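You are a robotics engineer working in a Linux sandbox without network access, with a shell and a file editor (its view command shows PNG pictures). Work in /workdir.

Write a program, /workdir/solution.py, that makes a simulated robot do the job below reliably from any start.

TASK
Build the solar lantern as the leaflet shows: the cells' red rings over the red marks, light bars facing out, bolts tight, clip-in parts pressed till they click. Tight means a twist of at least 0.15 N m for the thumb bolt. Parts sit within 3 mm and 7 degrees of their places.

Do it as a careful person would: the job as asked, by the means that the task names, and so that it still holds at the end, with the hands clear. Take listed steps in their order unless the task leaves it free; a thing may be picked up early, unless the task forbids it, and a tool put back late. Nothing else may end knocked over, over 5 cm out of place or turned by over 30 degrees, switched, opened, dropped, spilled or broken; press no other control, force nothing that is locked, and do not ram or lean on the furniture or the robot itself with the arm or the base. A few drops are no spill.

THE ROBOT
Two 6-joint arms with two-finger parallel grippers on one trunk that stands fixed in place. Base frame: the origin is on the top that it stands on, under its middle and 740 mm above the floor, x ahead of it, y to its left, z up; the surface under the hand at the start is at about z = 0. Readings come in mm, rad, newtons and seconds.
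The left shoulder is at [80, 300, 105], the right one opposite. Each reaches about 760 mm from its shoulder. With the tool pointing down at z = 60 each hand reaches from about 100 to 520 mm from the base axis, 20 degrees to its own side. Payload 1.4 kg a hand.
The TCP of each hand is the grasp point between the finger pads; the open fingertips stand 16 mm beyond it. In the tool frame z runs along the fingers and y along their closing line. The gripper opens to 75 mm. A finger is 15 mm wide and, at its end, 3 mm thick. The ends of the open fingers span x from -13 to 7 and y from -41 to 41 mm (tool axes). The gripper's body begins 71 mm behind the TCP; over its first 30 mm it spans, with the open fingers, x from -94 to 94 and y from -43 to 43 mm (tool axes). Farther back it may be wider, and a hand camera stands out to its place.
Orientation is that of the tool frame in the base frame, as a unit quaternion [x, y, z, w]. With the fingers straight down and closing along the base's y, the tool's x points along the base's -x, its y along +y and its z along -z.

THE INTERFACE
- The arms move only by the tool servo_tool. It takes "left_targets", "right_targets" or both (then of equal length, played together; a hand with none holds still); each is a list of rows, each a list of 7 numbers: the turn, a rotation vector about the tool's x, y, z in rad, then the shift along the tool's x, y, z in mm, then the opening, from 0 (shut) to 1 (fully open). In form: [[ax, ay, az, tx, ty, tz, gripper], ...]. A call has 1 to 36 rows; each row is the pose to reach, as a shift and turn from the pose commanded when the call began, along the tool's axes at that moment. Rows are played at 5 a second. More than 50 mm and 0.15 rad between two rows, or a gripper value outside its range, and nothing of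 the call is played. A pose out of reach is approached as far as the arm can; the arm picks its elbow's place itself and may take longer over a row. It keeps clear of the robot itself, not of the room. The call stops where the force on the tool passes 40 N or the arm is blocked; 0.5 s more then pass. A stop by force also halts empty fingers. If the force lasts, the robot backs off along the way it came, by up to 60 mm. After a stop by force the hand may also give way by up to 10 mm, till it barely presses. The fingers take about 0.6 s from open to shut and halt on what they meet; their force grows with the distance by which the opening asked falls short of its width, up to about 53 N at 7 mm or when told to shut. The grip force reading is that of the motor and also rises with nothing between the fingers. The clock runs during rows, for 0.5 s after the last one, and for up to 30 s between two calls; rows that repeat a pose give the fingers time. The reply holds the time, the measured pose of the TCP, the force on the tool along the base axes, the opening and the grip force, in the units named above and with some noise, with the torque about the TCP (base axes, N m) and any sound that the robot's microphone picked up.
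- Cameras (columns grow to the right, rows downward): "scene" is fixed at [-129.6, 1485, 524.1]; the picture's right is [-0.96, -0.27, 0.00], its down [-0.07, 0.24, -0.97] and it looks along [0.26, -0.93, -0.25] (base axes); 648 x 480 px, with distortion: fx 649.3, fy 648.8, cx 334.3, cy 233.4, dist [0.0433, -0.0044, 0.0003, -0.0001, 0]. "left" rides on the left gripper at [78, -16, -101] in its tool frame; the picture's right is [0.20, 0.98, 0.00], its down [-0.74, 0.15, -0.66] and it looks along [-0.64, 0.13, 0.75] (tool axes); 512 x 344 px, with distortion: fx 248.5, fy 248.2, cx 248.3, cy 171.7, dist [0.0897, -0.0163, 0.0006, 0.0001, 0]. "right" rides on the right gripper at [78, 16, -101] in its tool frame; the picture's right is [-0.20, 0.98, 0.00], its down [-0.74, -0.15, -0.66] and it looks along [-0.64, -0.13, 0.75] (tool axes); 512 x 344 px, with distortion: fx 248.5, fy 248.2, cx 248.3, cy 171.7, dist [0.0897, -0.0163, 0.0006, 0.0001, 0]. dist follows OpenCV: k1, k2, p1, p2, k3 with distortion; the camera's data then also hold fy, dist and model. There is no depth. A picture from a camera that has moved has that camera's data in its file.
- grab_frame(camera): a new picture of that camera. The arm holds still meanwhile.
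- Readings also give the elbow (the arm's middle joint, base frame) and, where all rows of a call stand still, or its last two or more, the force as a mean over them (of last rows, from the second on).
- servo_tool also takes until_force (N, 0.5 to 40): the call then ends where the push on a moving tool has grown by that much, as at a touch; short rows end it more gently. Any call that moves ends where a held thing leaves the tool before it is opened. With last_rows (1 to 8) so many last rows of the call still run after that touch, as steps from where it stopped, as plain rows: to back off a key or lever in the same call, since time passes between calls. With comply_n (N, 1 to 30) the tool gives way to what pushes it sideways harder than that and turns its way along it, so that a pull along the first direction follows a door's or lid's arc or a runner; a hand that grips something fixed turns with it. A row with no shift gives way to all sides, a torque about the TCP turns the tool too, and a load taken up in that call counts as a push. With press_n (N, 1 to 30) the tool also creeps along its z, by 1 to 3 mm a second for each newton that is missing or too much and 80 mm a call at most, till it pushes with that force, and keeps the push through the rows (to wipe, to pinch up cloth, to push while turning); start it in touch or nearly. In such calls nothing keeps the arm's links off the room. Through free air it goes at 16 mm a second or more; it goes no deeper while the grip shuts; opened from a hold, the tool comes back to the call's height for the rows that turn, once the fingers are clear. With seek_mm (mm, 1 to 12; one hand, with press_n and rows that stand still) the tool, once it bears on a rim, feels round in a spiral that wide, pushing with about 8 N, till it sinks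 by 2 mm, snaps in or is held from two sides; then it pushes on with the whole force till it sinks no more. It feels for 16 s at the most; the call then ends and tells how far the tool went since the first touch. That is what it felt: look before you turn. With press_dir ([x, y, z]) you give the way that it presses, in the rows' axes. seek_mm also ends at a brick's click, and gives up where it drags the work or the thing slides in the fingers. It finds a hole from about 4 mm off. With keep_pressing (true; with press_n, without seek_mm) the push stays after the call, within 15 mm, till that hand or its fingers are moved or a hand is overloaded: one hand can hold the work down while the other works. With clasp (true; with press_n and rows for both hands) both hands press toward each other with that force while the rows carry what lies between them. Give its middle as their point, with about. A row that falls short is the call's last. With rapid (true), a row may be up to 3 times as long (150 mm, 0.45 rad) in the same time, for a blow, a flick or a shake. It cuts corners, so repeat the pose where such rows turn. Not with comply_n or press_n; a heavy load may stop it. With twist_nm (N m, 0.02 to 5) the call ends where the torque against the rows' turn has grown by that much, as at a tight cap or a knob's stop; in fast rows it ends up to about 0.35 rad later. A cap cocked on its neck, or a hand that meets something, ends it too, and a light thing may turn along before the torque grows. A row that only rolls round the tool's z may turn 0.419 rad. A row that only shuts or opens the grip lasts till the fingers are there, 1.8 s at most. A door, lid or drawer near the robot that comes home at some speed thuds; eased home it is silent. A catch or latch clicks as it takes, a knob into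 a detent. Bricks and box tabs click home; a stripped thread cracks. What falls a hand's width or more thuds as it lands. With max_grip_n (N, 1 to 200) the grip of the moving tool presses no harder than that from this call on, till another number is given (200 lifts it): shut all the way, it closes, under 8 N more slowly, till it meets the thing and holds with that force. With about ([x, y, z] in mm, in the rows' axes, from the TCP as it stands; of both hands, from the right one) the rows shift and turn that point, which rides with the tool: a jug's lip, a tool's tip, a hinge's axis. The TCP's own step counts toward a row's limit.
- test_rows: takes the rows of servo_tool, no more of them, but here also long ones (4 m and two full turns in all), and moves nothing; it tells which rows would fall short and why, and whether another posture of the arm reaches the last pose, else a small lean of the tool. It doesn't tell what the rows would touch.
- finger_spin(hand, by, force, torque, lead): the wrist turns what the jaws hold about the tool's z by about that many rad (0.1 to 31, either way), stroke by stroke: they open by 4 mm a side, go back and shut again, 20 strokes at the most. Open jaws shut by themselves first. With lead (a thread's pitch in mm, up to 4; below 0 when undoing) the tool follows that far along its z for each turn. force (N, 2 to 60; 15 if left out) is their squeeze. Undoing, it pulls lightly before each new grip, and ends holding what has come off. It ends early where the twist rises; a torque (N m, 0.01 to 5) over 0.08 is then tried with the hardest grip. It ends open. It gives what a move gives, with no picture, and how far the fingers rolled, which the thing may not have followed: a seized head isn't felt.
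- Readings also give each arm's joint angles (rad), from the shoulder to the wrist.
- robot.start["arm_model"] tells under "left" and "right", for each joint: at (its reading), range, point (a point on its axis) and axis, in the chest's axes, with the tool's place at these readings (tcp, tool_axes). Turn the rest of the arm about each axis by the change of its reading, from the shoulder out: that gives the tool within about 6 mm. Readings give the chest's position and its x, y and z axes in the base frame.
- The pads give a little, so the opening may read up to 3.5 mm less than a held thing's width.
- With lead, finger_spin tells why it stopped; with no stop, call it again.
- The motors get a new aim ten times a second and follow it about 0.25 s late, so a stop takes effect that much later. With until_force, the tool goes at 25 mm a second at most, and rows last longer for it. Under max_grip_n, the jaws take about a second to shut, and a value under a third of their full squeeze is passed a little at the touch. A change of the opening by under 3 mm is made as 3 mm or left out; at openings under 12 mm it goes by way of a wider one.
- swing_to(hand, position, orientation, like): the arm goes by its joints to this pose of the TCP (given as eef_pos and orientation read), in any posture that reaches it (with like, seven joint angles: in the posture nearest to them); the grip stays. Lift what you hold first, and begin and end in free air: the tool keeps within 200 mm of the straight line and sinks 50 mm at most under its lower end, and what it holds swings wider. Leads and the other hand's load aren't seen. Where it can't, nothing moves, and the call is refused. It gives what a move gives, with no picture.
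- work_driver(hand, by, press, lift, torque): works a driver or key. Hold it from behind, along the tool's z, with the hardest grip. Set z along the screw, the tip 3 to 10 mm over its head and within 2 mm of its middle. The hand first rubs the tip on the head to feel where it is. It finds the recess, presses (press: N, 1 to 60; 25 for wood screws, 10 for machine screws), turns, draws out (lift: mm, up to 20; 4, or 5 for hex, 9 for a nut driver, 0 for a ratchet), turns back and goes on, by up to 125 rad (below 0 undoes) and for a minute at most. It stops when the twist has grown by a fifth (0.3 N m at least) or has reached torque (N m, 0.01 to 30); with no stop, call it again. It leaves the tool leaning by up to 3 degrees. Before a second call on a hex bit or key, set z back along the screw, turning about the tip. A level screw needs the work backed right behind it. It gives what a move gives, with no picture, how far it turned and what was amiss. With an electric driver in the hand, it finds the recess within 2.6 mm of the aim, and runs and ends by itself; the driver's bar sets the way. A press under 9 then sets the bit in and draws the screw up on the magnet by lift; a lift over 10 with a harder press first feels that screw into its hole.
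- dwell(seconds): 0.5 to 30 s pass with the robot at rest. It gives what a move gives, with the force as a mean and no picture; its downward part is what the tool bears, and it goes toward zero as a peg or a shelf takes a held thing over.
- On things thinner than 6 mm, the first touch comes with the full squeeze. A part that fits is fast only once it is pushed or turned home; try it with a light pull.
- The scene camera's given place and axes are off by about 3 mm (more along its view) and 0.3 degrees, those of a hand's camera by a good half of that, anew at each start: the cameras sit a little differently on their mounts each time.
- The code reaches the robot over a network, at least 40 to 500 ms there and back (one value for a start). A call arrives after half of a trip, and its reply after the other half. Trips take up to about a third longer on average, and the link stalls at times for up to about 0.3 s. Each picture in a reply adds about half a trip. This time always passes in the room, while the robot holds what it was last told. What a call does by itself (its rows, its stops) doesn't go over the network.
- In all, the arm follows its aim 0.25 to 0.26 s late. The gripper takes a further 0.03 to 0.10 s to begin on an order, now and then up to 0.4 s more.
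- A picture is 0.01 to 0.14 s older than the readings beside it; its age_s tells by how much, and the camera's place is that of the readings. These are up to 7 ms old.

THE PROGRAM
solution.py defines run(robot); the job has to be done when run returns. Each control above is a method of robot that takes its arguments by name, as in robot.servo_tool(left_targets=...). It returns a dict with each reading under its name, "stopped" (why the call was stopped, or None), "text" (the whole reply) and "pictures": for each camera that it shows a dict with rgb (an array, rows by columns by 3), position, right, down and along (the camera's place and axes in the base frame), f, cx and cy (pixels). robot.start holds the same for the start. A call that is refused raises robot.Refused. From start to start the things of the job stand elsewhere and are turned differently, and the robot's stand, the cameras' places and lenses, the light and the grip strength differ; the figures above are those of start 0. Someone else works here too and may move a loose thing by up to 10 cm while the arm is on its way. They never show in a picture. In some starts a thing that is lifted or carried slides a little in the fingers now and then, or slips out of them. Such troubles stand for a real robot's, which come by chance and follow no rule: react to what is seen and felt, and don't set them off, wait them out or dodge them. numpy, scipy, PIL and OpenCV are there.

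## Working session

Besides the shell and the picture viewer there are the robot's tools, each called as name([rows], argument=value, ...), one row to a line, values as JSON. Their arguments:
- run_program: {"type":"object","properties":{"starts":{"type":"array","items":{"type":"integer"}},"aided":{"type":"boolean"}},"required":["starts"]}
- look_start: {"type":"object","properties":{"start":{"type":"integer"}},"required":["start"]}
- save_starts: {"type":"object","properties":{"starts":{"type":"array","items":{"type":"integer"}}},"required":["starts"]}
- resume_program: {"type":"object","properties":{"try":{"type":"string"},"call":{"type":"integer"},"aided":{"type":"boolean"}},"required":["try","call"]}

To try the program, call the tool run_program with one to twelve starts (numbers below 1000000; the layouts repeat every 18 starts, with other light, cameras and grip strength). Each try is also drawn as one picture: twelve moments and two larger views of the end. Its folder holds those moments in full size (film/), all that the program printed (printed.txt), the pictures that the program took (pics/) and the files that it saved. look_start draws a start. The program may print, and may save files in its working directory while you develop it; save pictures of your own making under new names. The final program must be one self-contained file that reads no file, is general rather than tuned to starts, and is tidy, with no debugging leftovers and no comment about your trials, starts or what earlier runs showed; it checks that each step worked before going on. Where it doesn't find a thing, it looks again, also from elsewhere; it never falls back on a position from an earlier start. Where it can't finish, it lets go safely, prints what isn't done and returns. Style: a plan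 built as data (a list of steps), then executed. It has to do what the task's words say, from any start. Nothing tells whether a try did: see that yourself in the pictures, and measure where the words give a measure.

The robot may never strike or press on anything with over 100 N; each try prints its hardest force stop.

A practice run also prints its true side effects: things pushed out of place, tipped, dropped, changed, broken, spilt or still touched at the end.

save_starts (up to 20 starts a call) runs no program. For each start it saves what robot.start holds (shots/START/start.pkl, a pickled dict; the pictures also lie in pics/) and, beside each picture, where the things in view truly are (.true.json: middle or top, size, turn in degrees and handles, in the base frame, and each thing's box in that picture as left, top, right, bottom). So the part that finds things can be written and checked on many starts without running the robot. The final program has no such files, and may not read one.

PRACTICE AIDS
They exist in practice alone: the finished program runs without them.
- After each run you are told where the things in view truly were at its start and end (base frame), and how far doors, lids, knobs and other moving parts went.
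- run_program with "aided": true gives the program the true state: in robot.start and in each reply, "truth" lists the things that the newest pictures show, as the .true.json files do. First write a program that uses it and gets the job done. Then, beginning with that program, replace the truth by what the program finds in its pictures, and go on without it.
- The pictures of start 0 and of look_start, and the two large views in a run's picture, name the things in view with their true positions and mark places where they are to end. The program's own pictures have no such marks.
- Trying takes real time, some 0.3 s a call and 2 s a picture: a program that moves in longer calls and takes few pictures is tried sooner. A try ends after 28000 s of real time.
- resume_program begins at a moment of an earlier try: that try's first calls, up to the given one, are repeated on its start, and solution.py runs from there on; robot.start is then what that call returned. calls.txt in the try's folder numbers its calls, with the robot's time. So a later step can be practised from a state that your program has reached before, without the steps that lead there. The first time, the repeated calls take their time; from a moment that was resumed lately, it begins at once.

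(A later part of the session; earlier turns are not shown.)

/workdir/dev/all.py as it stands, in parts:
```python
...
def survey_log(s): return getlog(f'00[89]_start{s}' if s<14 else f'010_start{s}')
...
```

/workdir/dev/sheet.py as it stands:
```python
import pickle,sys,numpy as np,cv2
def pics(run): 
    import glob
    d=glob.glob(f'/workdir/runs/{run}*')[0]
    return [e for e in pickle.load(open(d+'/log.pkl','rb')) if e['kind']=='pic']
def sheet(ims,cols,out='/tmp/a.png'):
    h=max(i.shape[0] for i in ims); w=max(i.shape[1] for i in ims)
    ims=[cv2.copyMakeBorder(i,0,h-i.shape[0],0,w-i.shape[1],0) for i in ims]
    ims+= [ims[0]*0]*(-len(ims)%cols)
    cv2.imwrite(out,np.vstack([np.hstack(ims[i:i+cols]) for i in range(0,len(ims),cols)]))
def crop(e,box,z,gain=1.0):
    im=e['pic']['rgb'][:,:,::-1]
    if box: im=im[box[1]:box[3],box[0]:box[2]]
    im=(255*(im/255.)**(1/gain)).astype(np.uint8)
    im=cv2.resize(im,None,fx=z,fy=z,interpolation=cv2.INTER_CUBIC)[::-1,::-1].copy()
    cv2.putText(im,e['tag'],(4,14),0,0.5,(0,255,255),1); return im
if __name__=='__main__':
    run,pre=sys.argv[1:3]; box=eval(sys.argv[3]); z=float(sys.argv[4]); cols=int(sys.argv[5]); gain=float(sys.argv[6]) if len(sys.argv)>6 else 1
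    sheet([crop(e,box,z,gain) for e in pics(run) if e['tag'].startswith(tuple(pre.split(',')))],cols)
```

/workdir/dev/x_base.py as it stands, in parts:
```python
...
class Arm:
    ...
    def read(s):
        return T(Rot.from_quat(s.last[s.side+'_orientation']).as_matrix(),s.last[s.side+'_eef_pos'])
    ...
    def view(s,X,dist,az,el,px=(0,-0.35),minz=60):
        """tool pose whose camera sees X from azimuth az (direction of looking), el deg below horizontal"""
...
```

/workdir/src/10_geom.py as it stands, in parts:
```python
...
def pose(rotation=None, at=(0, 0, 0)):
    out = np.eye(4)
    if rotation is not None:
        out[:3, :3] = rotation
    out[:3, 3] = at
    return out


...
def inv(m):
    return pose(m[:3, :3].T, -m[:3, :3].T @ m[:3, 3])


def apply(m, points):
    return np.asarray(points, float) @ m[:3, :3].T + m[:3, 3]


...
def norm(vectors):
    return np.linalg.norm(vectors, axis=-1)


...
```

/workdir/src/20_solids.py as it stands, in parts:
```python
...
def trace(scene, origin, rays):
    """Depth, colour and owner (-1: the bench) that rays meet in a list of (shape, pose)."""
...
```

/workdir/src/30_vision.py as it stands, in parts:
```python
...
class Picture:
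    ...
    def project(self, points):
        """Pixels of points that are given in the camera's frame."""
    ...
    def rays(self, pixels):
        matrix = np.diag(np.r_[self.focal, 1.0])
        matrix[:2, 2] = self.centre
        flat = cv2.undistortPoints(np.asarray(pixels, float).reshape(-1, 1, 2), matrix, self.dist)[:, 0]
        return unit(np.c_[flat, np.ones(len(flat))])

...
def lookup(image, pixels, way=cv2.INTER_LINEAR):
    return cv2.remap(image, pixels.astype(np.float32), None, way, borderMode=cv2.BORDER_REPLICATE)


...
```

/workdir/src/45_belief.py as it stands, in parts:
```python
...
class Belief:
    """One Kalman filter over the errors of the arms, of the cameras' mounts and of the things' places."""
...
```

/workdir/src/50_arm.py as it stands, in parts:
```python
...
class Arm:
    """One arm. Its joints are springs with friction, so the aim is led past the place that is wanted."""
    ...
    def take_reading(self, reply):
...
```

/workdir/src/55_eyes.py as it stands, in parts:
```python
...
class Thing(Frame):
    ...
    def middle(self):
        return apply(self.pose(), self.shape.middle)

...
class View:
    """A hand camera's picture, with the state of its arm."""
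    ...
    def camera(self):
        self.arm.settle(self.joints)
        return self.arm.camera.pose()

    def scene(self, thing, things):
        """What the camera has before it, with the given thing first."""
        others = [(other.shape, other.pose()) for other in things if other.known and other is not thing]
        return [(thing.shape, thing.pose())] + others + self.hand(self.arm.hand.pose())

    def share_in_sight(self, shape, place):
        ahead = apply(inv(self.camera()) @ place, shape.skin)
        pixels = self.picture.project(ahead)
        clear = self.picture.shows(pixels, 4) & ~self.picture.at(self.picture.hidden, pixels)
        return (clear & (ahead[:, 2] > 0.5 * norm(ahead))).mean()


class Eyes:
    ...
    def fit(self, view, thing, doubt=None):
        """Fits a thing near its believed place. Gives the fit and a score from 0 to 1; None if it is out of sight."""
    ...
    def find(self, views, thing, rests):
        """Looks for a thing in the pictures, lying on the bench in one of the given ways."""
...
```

```bash
cd /workdir && cat src/55_eyes.py dev/all.py dev/rec.py dev/x_survey.py dev/t_find.py
```

```text
# ---------------------------------------------------------------- seeing

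BENCH_AREA = np.array([(40, -520), (660, 760)])
RESTING = (0.1, 0.15, 0.15)  # doubt about the height and the two tilts of a thing that lies on the bench


def level_doubt(place, across, height, tilt, heading):
    """A covariance in a thing's own axes from deviations along and about the bench's axes."""
    back = adjoint(pose(place[:3, :3].T))
    return back @ spread_of(across, across, height, tilt, tilt, heading) @ back.T


class Thing(Frame):
    def __init__(self, belief, kind):
        super().__init__(belief, None, np.eye(4), np.zeros((6, 6)))
        self.kind, self.shape, self.looks = kind, SHAPES[kind], LOOKS[kind]
        self.known = False

    def middle(self):
        return apply(self.pose(), self.shape.middle)

    def lay(self, place, across, heading):
        self.put(None, place, level_doubt(place, across, 0.1, 0.12, heading))
        self.known = True


class View:
    """A hand camera's picture, with the state of its arm."""

    def __init__(self, arm, data):
        self.arm, self.picture, self.width = arm, Picture(data), arm.width
        self.joints = solve_joints(arm.sign, inv(arm.base) @ camera_pose(data) @ inv(arm.mount))
        if not norm(self.joints - arm.joints) < 0.05:
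            self.joints = arm.joints
        for shape, place in self.hand(np.eye(4)):
            self.picture.hidden |= self.picture.silhouette(shape, inv(arm.camera.local) @ place, 2)

    def hand(self, tool):
        return [(FINGERS[0], tool @ shift(y=-self.width / 2)), (FINGERS[1], tool @ shift(y=self.width / 2)),
                (RAIL, tool)]

    def camera(self):
        self.arm.settle(self.joints)
        return self.arm.camera.pose()

    def scene(self, thing, things):
        """What the camera has before it, with the given thing first."""
        others = [(other.shape, other.pose()) for other in things if other.known and other is not thing]
        return [(thing.shape, thing.pose())] + others + self.hand(self.arm.hand.pose())

    def share_in_sight(self, shape, place):
        ahead = apply(inv(self.camera()) @ place, shape.skin)
        pixels = self.picture.project(ahead)
        clear = self.picture.shows(pixels, 4) & ~self.picture.at(self.picture.hidden, pixels)
        return (clear & (ahead[:, 2] > 0.5 * norm(ahead))).mean()


class Eyes:
    def __init__(self, belief, things):
        self.belief, self.things = belief, things
        self.dice = np.random.default_rng(1)

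    def fit(self, view, thing, doubt=None):
        """Fits a thing near its believed place. Gives the fit and a score from 0 to 1; None if it is out of sight."""
        camera = view.camera()
        scene = view.scene(thing, self.things)
        doubt = self.belief.doubt(thing, view.arm.camera) if doubt is None else doubt
        outline = Outline(view.picture, camera, scene, 0, 3.0)
        if len(outline) < 10:
            return None, None
        twist, _ = rough_fit(outline, inv(camera) @ thing.pose(), doubt + self.slack(thing, camera, 1.5), self.dice)
        loose = 9 * doubt + self.slack(thing, camera, 8)
        fit = fine_fit(view.picture, camera, scene, 0, thing.pose() @ step_of(twist), loose)
        if fit is None:
            return None, None
        scene[0] = thing.shape, fit.place
        return fit, np.sqrt(fit.edges * likeness(view.picture, camera, scene, 0))

    @staticmethod
    def slack(thing, camera, scale=1.0):
        """The least doubt that one picture leaves about a thing."""
        toward = apply(inv(thing.pose()), camera[:3, 3]) - thing.shape.middle
        span, along = norm(toward), unit(toward)
        floor = spread_of(*[0.0006 * span] * 3, *[0.1 + 0.03 * span / thing.shape.reach] * 3)
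        floor[:3, :3] += np.outer(along, along) * (span * (0.002 + 0.0003 * span / thing.shape.reach)) ** 2
        centre = adjoint(shift(*thing.shape.middle))
        return scale ** 2 * centre @ floor @ centre.T

    def accept(self, view, thing, fit):
        camera = view.camera()
        information = fit.information @ np.linalg.inv(np.eye(6) + self.slack(thing, camera) @ fit.information)
        self.belief.learn(thing, view.arm.camera, inv(camera) @ fit.place, information)

    def observe(self, view, thing, least=0.5):
        """Takes in what a picture shows of a thing. Gives the score, or None if the thing is out of sight."""
        if view.share_in_sight(thing.shape, thing.pose()) < 0.15:
            return None
        fit, score = self.fit(view, thing)
        if fit and score >= least:
            self.accept(view, thing, fit)
        return score

    def seeds(self, view, thing, height):
        """Patches of a thing's telling colour that no known thing explains: (merit, view, point)."""
        picture, camera, looks = view.picture, view.camera(), thing.looks
        mask = (picture.paints == PALETTE.index(looks.paint)) & ~picture.hidden
        for other in self.things:
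            if other.known and other is not thing:
                mask &= ~self.covered(view, other)
        mask = cv2.morphologyEx(mask.astype(np.uint8), cv2.MORPH_CLOSE, np.ones((3, 3)))
        _, _, stats, centres = cv2.connectedComponentsWithStats(cv2.morphologyEx(mask, cv2.MORPH_OPEN, np.ones((2, 2))))
        if len(centres) < 2:
            return []
        ahead = picture.rays(centres[1:])
        rays = ahead @ camera[:3, :3].T
        span = (camera[2, 3] - height) / np.maximum(-rays[:, 2], 0.01)
        points = camera[:3, 3] + rays * span[:, None]
        areas = stats[1:, cv2.CC_STAT_AREA] * (span / picture.focal[0]) ** 2 * ahead[:, 2] ** 3
        misfit = np.abs(np.log(areas / looks.area))
        valid = (misfit < 1.3) & (span < 620) & ((points[:, :2] > BENCH_AREA[0]) & (points[:, :2] < BENCH_AREA[1])).all(1)
        seeds = []
        for k in np.flatnonzero(valid):
            left, top, width, depth = stats[k + 1, :4] + (-5, -5, 10, 10)
            around = picture.paints[max(top, 0):top + depth, max(left, 0):left + width]
            own = around == PALETTE.index(looks.paint)
            on_bench = (around == PALETTE.index('table')).sum() / max(1, (~own).sum())
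            seeds.append((2 * on_bench - misfit[k] - span[k] / 300, view, points[k]))
        return seeds

    @staticmethod
    def covered(view, thing):
        mask = view.picture.silhouette(thing.shape, inv(view.camera()) @ thing.pose(), 2)
        return mask & (view.picture.paints != PALETTE.index('yellow')) if thing.kind == 'handle' else mask

    def guess(self, view, thing, rest, point):
        """Tries a thing in every heading with its telling colour at a point. Gives the best (score, fit)."""
        camera, looks = view.camera(), thing.looks
        upright = rest[2, 2] ** 2 > 0.9
        circle = 360 if not upright else 360 // looks.turns if looks.turns else 1
        trials = []
        for heading in range(0, circle, 30):
            place = rot_z(heading) @ rest
            place[:2, 3] = point[:2] - apply(place, looks.spot)[:2]
            thing.lay(place, 100, 12 if circle > 1 else 0.1)
            doubt = self.belief.doubt(thing, view.arm.camera)
            ray = unit(apply(inv(place), camera[:3, 3]) - looks.spot)
            bearing = (np.eye(3) - np.outer(ray, ray)) @ adjoint(inv(shift(*looks.spot)))[:3]
            noise = np.eye(3) * (2 + 0.15 * thing.shape.reach) ** 2
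            doubt -= doubt @ bearing.T @ np.linalg.solve(bearing @ doubt @ bearing.T + noise, bearing @ doubt)
            outline = Outline(view.picture, camera, view.scene(thing, ()), 0, 4.0)
            if len(outline) >= 8:
                twist, merit = rough_fit(outline, inv(camera) @ place, doubt, self.dice)
                trials.append((merit, place, twist, doubt))
        best = 0.0, None, None
        for _, place, twist, doubt in sorted(trials, key=lambda trial: -trial[0])[:3]:
            thing.local = place @ step_of(twist)
            fit, score = self.fit(view, thing, 0.06 * doubt)
            if fit and score > best[0] and view.share_in_sight(thing.shape, fit.place) > 0.55:
                best = score, fit, place
        thing.known = False
        return best

    def adopt(self, views, view, thing, fit, place):
        """Believes in a fit, and gives the mean score of the thing over the pictures that show it."""
        swing = yaw_of(fit.place @ inv(place))
        guess = rot_z(swing) @ place
        guess[:2, 3] = fit.place[:2, 3]
        thing.lay(guess, 60, 20)
        self.accept(view, thing, fit)
        scores = []
        for other in views:
            span = norm(other.camera()[:3, 3] - thing.middle())
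            if other is not view and span < 520 and other.share_in_sight(thing.shape, thing.pose()) > 0.6:
                scores.append(self.observe(other, thing))
        return [score for score in scores if score is not None]

    def find(self, views, thing, rests):
        """Looks for a thing in the pictures, lying on the bench in one of the given ways."""
        thing.known = False
        rests = [shift(z=thing.shape.floor(rest)) @ rest for rest in rests]
        seeds = [(*seed, rest) for rest in rests for view in views
                 for seed in self.seeds(view, thing, apply(rest, thing.looks.spot)[2])]
        best, before = (0.55, None), self.belief.save()
        for _, view, point, rest in sorted(seeds, key=lambda seed: -seed[0])[:10 * len(rests)]:
            score, fit, place = self.guess(view, thing, rest, point)
            scores = [score] + (self.adopt(views, view, thing, fit, place) if score > 0.55 else [])
            merit = (sum(scores) + 0.3) / (len(scores) + 0.6)
            trace_find(thing, point, scores, merit)
            if merit > best[0]:
                best = merit, self.belief.save()
            self.belief.restore(before)
            if merit > 0.74:
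                break
        if best[1]:
            self.belief.restore(best[1])
        return thing.known


def trace_find(*_):
    pass
import os; os.environ['OMP_NUM_THREADS']=os.environ['OPENBLAS_NUM_THREADS']='1'
import glob,pickle,sys,time,json
for f in sorted(glob.glob('/workdir/src/*.py')): exec(compile(open(f).read(),f,'exec'))
cv2.setNumThreads(1)
np.set_printoptions(precision=2,suppress=True,linewidth=170)
sys.path.insert(0,'/workdir/dev')
from sheet import sheet
def getlog(pat): return pickle.load(open(sorted(glob.glob(f'/workdir/runs/{pat}/log.pkl'))[-1],'rb'))
def survey_log(s): return getlog(f'00[89]_start{s}' if s<14 else f'010_start{s}')
def truths(log):
    T={}
    for n,k,r in log:
        for x in r.get('truth') or []: T[(x['name'],tuple(x['centre']))]=x
    return list(T.values())
def overlay(view,things,z=2,box=None,gain=1.3,tag='',only=None):
    pic=view.picture; cam=view.camera(); P=[]
    for t in things:
        if t.known and (only is None or t in only) and view.share_in_sight(t.shape,t.pose())>0:
            P.append(Outline(pic,cam,view.scene(t,things),0,2.0).pixels)
    P=np.vstack(P) if P else np.zeros((0,2))
    if box is None: box=(0,0,512,290) if only is None or not len(P) else np.r_[np.maximum(P.min(0)-15,0),np.minimum(P.max(0)+15,pic.size)].astype(int)
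    if z>50: z=min(z/(box[2]-box[0]),0.75*z/(box[3]-box[1]))
    im=(255*(pic.rgb[box[1]:box[3],box[0]:box[2],::-1]/255)**(1/gain)).astype(np.uint8)
    im=cv2.resize(im,None,fx=z,fy=z,interpolation=cv2.INTER_CUBIC)
    for p in P:
        q=(p-box[:2]+0.5)*z-0.5
        cv2.circle(im,tuple(int(v) for v in np.rint(q*16)),9,(255,0,255),-1,cv2.LINE_AA,4)
    im=im[::-1,::-1].copy(); cv2.putText(im,tag,(4,14),0,0.5,(0,255,255),1); return im
import pickle,time
class Rec:
    "logs every call"
    def __init__(s,robot): s.r=robot; s.start=robot.start; s.Refused=robot.Refused; s.log=[('start',{},robot.start)]
    def __getattr__(s,name):
        if name.startswith('__'): raise AttributeError(name)
        f=getattr(s.r,name)
        def g(**kw):
            try: r=f(**kw)
            except s.Refused as e: s.log.append((name,kw,{'refused':str(e)})); print('REFUSED',name,e); raise
            s.log.append((name,kw,r))
            x=[l for l in r['text'].split('\n') if l and not l.startswith(('time','left_','right_','chest')) and 'joints allow' not in l]
            if x and name!='grab_frame': print('  #%d %s'%(len(s.log)-1,' | '.join(x)[:300]))
            return r
        return g
    def save(s): pickle.dump(s.log,open('log.pkl','wb'))
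np.set_printoptions(precision=2,suppress=True,linewidth=170)
SURVEY={'left':[(45,230,-50),(15,290,0),(30,290,50),(15,230,50),(-30,170,-50),(-60,230,50),(-45,290,100)],
 'right':[(-30,170,-50),(0,230,-100),(15,170,-50),(45,290,-100),(15,290,0),(30,230,50),(-15,170,100)]}
def run(robot):
    R=Rec(robot); B=Belief(); A={s:Arm(R,B,s) for s in SURVEY}
    try:
        for a in A.values():
            a.anchor(); sw=a.sign*a.joints[0]/DEG
            a.follow(a.joint_line([a.joints,a.joints_for(a.base@rot_z(sw)@shift(240,0,200)@rot_y(-15)@DOWN)]),0)
        for s,a in A.items():
            for sw,r,roll in SURVEY[s]:
                q=a.joints_for(a.base@rot_z(sw)@shift(r,0,200)@rot_y(-15)@rot_z(roll)@DOWN)
                a.follow(a.joint_line([a.joints,q])); R.grab_frame(camera=s)
            a.follow(a.joint_line([a.joints,a.joints_for(a.base@rot_z(-20*a.sign)@shift(200,0,210)@rot_y(-20)@DOWN)]))
            print(s,(a.lag/DEG).tolist()[0][:0],a.lag[0]/DEG,a.lag[1]/DEG)
    finally: R.save()
exec(open('/workdir/dev/all.py').read())
class Stub: pass
V='-v' in sys.argv
def trace_find(thing,point,scores,merit):
    LOG.append(merit)
    if V: print('    ',thing.kind,point[:2].round(),np.array(scores),round(merit,2))
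for s in [int(a) for a in sys.argv[1:] if a!='-v']:
    log=survey_log(s); R=Stub(); R.start=log[0][2]; B=Belief(); A={k:Arm(R,B,k) for k in('left','right')}; views=[]
    for n,k,r in log[1:]:
        if n=='grab_frame': views.append(View(A[k['camera']],r['pictures'][k['camera']]))
        else: [a.take_reading(r) for a in A.values()]
    things=[Thing(B,k) for k in list(LOOKS)[:12]]; E=Eyes(B,things); t0=time.time(); out=[]; M={}
    for t in things:
        if t.kind in SEATS: t.shape=Shape(*t.shape.solids,*[x.moved(p) for k,p in SEATS[t.kind] for x in SHAPES[k].solids])
        LOG=[]; E.find(views,t,t.looks.rests[:1]); M[t]=LOG
    T=truths(log)
    for t in things:
        x=[x for x in T if x['name'].endswith(t.kind)]
        e=f"{norm(t.middle()[:2]-x[0]['centre'][:2]):.0f}" if x and t.known else '?' if t.known else 'MISSING'
        if x and t.known and t.looks.turns and t.kind not in('stopper','handle'):
            c=360/t.looks.turns; e+=f"/{(yaw_of(t.pose())-x[0]['yaw']+c/2)%c-c/2:.0f}"
        out.append(f"{t.kind[:5]} {e} ({max(M[t]+[0]):.2f},{len(M[t])})")
    print(s,f'{time.time()-t0:.0f}s',' '.join(out),flush=True)
    if V:
        for a in A.values(): print(a.linkage.errors/DEG,a.stand.local[:3,3])
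        sheet([overlay(v,things,.85) for v in views],4)
```

```bash
cd /workdir && ls start0/pics pics shots shots/0 shots/0/pics runs runs/008_start0 | head -120
```

```text
pics:

runs:
002_start1
003_start0
004_start0
005_start0
006_start0
007_start0
008_start0
008_start9
009_start1
009_start10
009_start11
009_start12
009_start13
009_start2
009_start3
009_start4
009_start5
009_start6
009_start7
009_start8
010_start14
010_start15
010_start16
010_start17

runs/008_start0:
calls.txt
film
film.png
log.pkl
pics
printed.txt
solution.py

shots:
0
1
10
11
12
13
14
15
16
17
2
3
4
5
6
7
8
9

shots/0:
pics
start.pkl

shots/0/pics:
000_left.json
000_left.png
000_left.true.json
000_right.json
000_right.png
000_right.true.json
000_scene.json
000_scene.png
000_scene.true.json

start0/pics:
000_left.json
000_left.png
000_right.json
000_right.png
000_scene.json
000_scene.png
```

View /workdir/start0/pics/000_scene.png

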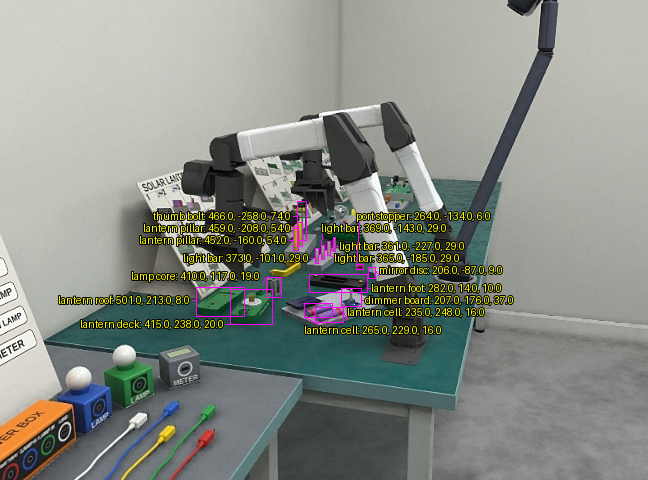

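```bash
cd /workdir && time python3 dev/t_find.py 0 -v 2>&1 | tail -90; ls /tmp/*.png | head -50
```

```text
     roof [ 361. -410.] [0.36] 0.41
     roof [ 379. -413.] [0.27] 0.35
     roof [505. 200.] [0.78 0.73 0.76] 0.71
     roof [ 393. -416.] [0.25] 0.34
     roof [505. 182.] [0.74 0.78 0.72] 0.71
     roof [ 308. -408.] [0.31] 0.38
     roof [510. 218.] [0.73 0.78 0.75] 0.71
     roof [506. 213.] [0.74 0.78 0.73 0.75] 0.72
     roof [506. 212.] [0.74 0.78 0.72 0.74] 0.72
     tray [251. 257.] [0.75 0.78] 0.7
     tray [247. 258.] [0.78 0.75] 0.7
     tray [274. 227.] [0.75 0.78] 0.7
     tray [272. 229.] [0.78 0.75] 0.7
     tray [265. 205.] [0.] 0.19
     tray [242. 249.] [0.69 0.75 0.77] 0.7
     tray [277. 238.] [0.69 0.75 0.78] 0.7
     pillar rack [395. -22.] [0.26] 0.35
     pillar rack [ 375. -114.] [0.38] 0.42
     pillar rack [396. -55.] [0.15] 0.28
     pillar rack [ 396. -101.] [0.46] 0.47
     pillar rack [383.  24.] [0.15] 0.28
     pillar rack [360. -37.] [0.24] 0.34
     pillar rack [ 390. -113.] [0.42] 0.45
     pillar rack [ 455. -166.] [0.68 0.67 0.67 0.67] 0.65
     pillar rack [ 465. -218.] [0.] 0.19
     pillar rack [ 459. -169.] [0.32] 0.39
     bar rack [ 363. -173.] [0.73 0.71 0.7  0.7 ] 0.68
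     bar rack [ 363. -179.] [0.7  0.71 0.7  0.73] 0.68
     bar rack [ 574. -414.] [0.45] 0.47
     bar rack [ 368. -166.] [0.7  0.71 0.74 0.7 ] 0.68
     bar rack [ 372. -129.] [0.48] 0.48
     bar rack [205. -92.] [0.18] 0.3
     bar rack [ 363. -175.] [0.71 0.7  0.73 0.7 ] 0.68
     bar rack [202. -88.] [0.14] 0.28
     bar rack [ 324. -517.] [0.19] 0.31
     bar rack [ 200. -248.] [0.35] 0.4
     handle [439. -61.] [0.66 0.47 0.62 0.63] 0.58
     handle [439. -65.] [0.62 0.47 0.66 0.63] 0.58
     handle [437. -70.] [0.63 0.47 0.66 0.62] 0.58
     handle [439. -36.] [0.27] 0.36
     handle [436. -89.] [0.32] 0.39
     handle [433. -77.] [0.47] 0.48
     handle [443. -49.] [0.46] 0.48
     handle [ 630. -140.] [0.27] 0.36
     handle [ 629. -170.] [0.26] 0.35
     handle [ 644. -142.] [0.26] 0.35
     disc [203. -90.] [0.84 0.6  0.84 0.83 0.82] 0.75
     globe [ 181. -220.] [0.] 0.19
     globe [ 193. -210.] [0.65 0.43 0.63] 0.56
     globe [ 193. -225.] [0.61 0.3  0.66] 0.52
     globe [123. 324.] [0.2] 0.31
     globe [368. 468.] [0.17] 0.29
     globe [399. 123.] [0.33] 0.4
     globe [149. 231.] [0.16] 0.29
     globe [ 206. -220.] [0.48] 0.49
     globe [ 59. 157.] [0.26] 0.35
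     globe [419. 483.] [0.22] 0.32
     core [423. 115.] [0.53] 0.52
     core [427. 103.] [0.49] 0.49
     core [ 269. -453.] [0.33] 0.39
     core [547. 182.] [0.29] 0.37
     core [427. 113.] [0.49] 0.49
     core [105. 344.] [0.29] 0.37
     core [  88. -245.] [0.26] 0.35
     core [534. -56.] [0.45] 0.47
     core [429. 534.] [0.18] 0.3
     core [  44. -184.] [0.29] 0.37
     stopper [ 262. -138.] [0.65 0.67 0.61] 0.62
     stopper [ 265. -141.] [0.61 0.68 0.64] 0.62
     stopper [ 265. -141.] [0.68 0.6  0.65] 0.62
     stopper [ 266. -145.] [0.47] 0.48
     stopper [ 339. -408.] [0.19] 0.3
     stopper [290. 742.] [0.36] 0.41
     stopper [294. 741.] [0.31] 0.38
     stopper [ 341. -408.] [0.19] 0.31
     stopper [ 428. -498.] [0.25] 0.34
     stopper [ 340. -409.] [0.17] 0.29
     knob [153.  34.] [0.78 0.67] 0.67
     knob [150.  38.] [0.68 0.78] 0.68
     knob [423.  98.] [0.] 0.19
     knob [ 431. -462.] [0.] 0.19
     knob [416. 114.] [0.] 0.19
     knob [ 467. -498.] [0.42] 0.45
     knob [421. 110.] [0.5] 0.5
     knob [238. 492.] [0.31] 0.38
     knob [291. 721.] [0.29] 0.37
     knob [580. -14.] [0.23] 0.33
0 47s deck 9/-2 (0.69,10) foot 6/-1 (0.71,10) roof 10/-1 (0.72,10) tray ? (0.70,7) pilla ? (0.65,10) bar r ? (0.68,10) handl ? (0.58,10) disc 4 (0.75,1) globe 4 (0.56,10) core MISSING (0.52,10) stopp 6 (0.62,10) knob 4 (0.68,10)
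[ 0.46  0.63 -1.72 -2.24 -1.59 -1.68  0.    0.19 -0.13 -0.12  0.41  0.02] [ 53.3  301.51  -0.08]
[-0.86 -0.59 -0.23  2.14  0.6  -1.2   0.    0.5   0.02  0.    0.23 -0.08] [  64.55 -300.5    -3.18]
/tmp/a.png
/tmp/b.png
/tmp/sc0.png
/tmp/sc1.png
/tmp/sc2.png
real	0m48.352s
user	0m48.079s
sys	0m0.224s
```

View /tmp/a.png

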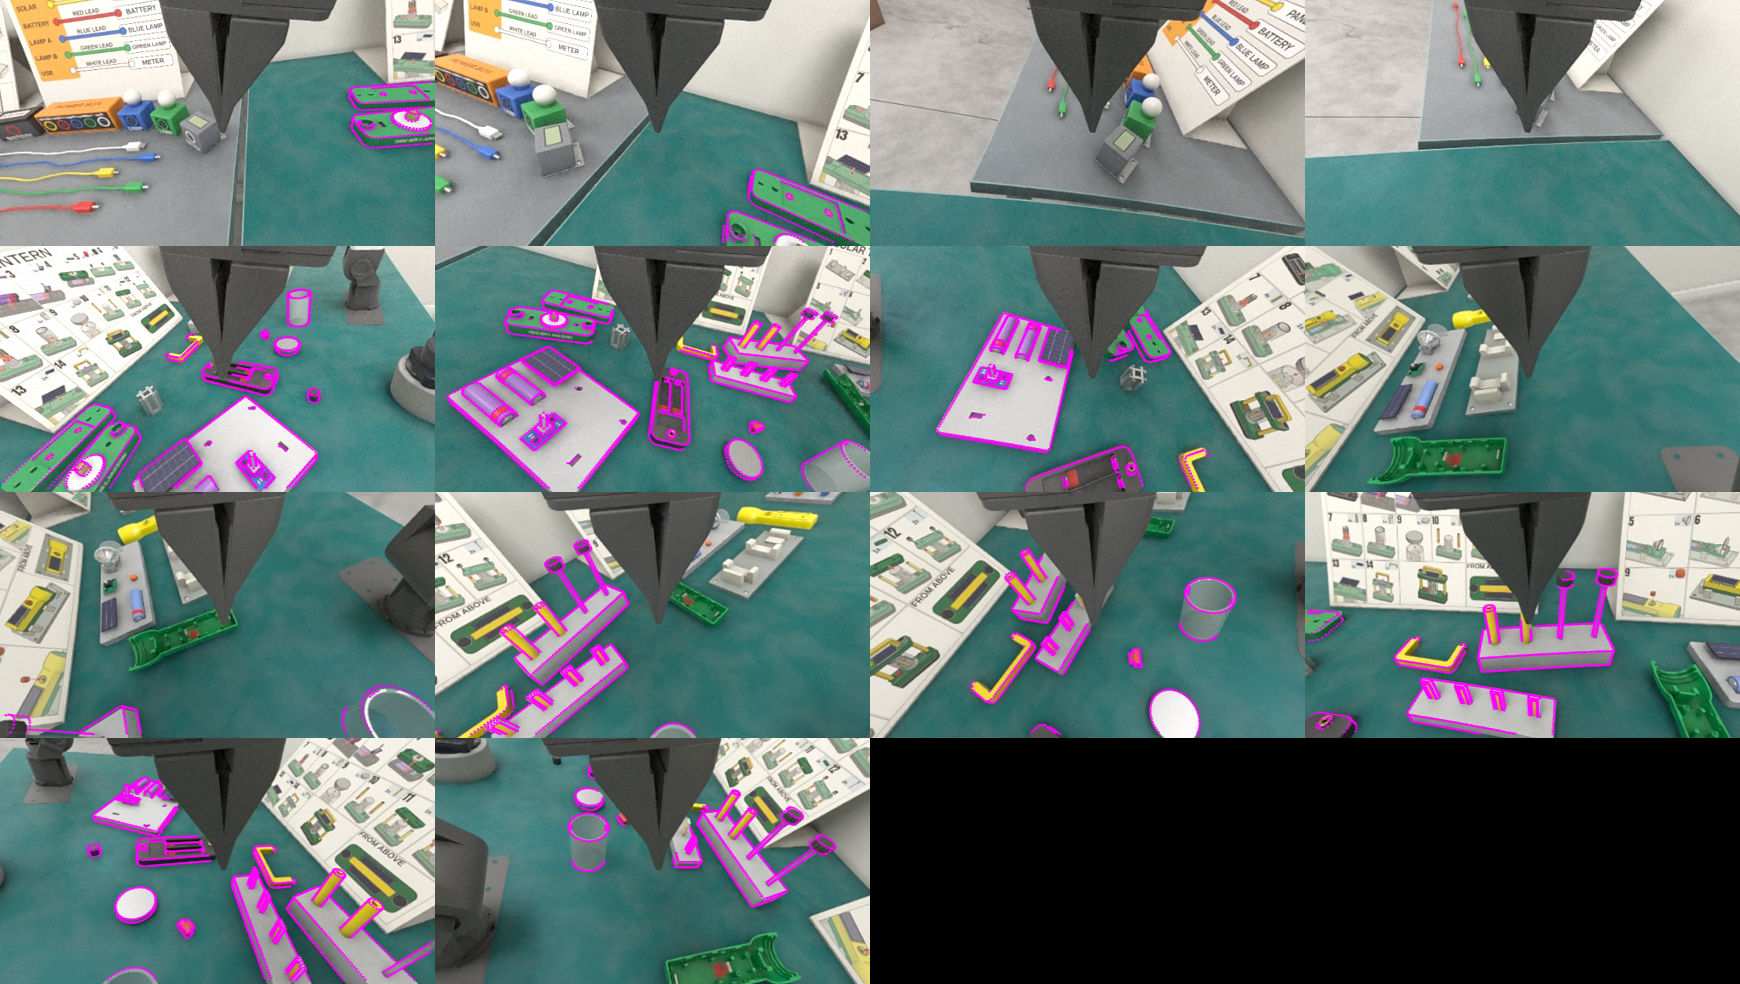

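```bash
cd /workdir && cat >> dev/all.py <<'E'
class Stub: pass
def replay_survey(s):
    log=survey_log(s); R=Stub(); R.start=log[0][2]; B=Belief(); A={k:Arm(R,B,k) for k in('left','right')}; views=[]
    for n,k,r in log[1:]:
        if n=='grab_frame': views.append(View(A[k['camera']],r['pictures'][k['camera']]))
        else: [a.take_reading(r) for a in A.values()]
    return log,B,A,views
def compare(view,things,t,size=200,tag=''):
    "real crop beside rendered crop"
    pic=view.picture; cam=view.camera(); P=pic.project(apply(inv(cam)@t.pose(),t.shape.skin)); c=(P.min(0)+P.max(0))/2; h=(P.max(0)-P.min(0)).max()/2+6
    g=np.linspace(h,-h,size); px=np.stack(np.meshgrid(g,g),-1)+c
    real=lookup(pic.rgb,px,cv2.INTER_CUBIC); col=trace(view.scene(t,things),cam[:3,3],pic.rays(px)@cam[:3,:3].T)[1].reshape(size,size,3)
    im=np.clip(np.vstack([real,col])[...,::-1],0,255).astype(np.uint8).copy(); cv2.putText(im,tag,(2,12),0,0.45,(0,255,255),1); return im
E
cat > /tmp/t1.py <<'E'
exec(open('/workdir/dev/all.py').read())
src=open('/workdir/src/55_eyes.py').read().replace('0.55','0.45').replace('0.74','0.6'); exec(src)
ims=[]
for s in (0,3,7):
    log,B,A,views=replay_survey(s); things=[Thing(B,k) for k in ('deck','foot','disc','core','globe','handle','stopper')]; E=Eyes(B,things)
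    for t in things: E.find(views,t,t.looks.rests[:1])
    for t in things[3:]:
        if not t.known: continue
        vs=sorted([v for v in views if v.share_in_sight(t.shape,t.pose())>0.8],key=lambda v:norm(v.camera()[:3,3]-t.middle()))[:2 if t.kind!='core' else 3]
        for v in vs:
            f,sc=E.fit(v,t)
            if f: ims.append(compare(v,things,t,160,f'{s} e{f.edges:.2f} l{sc**2/f.edges:.2f}'))
sheet(ims,9)
E
time python3 /tmp/t1.py
```

```text
real	0m40.131s
user	0m39.795s
sys	0m0.304s
```

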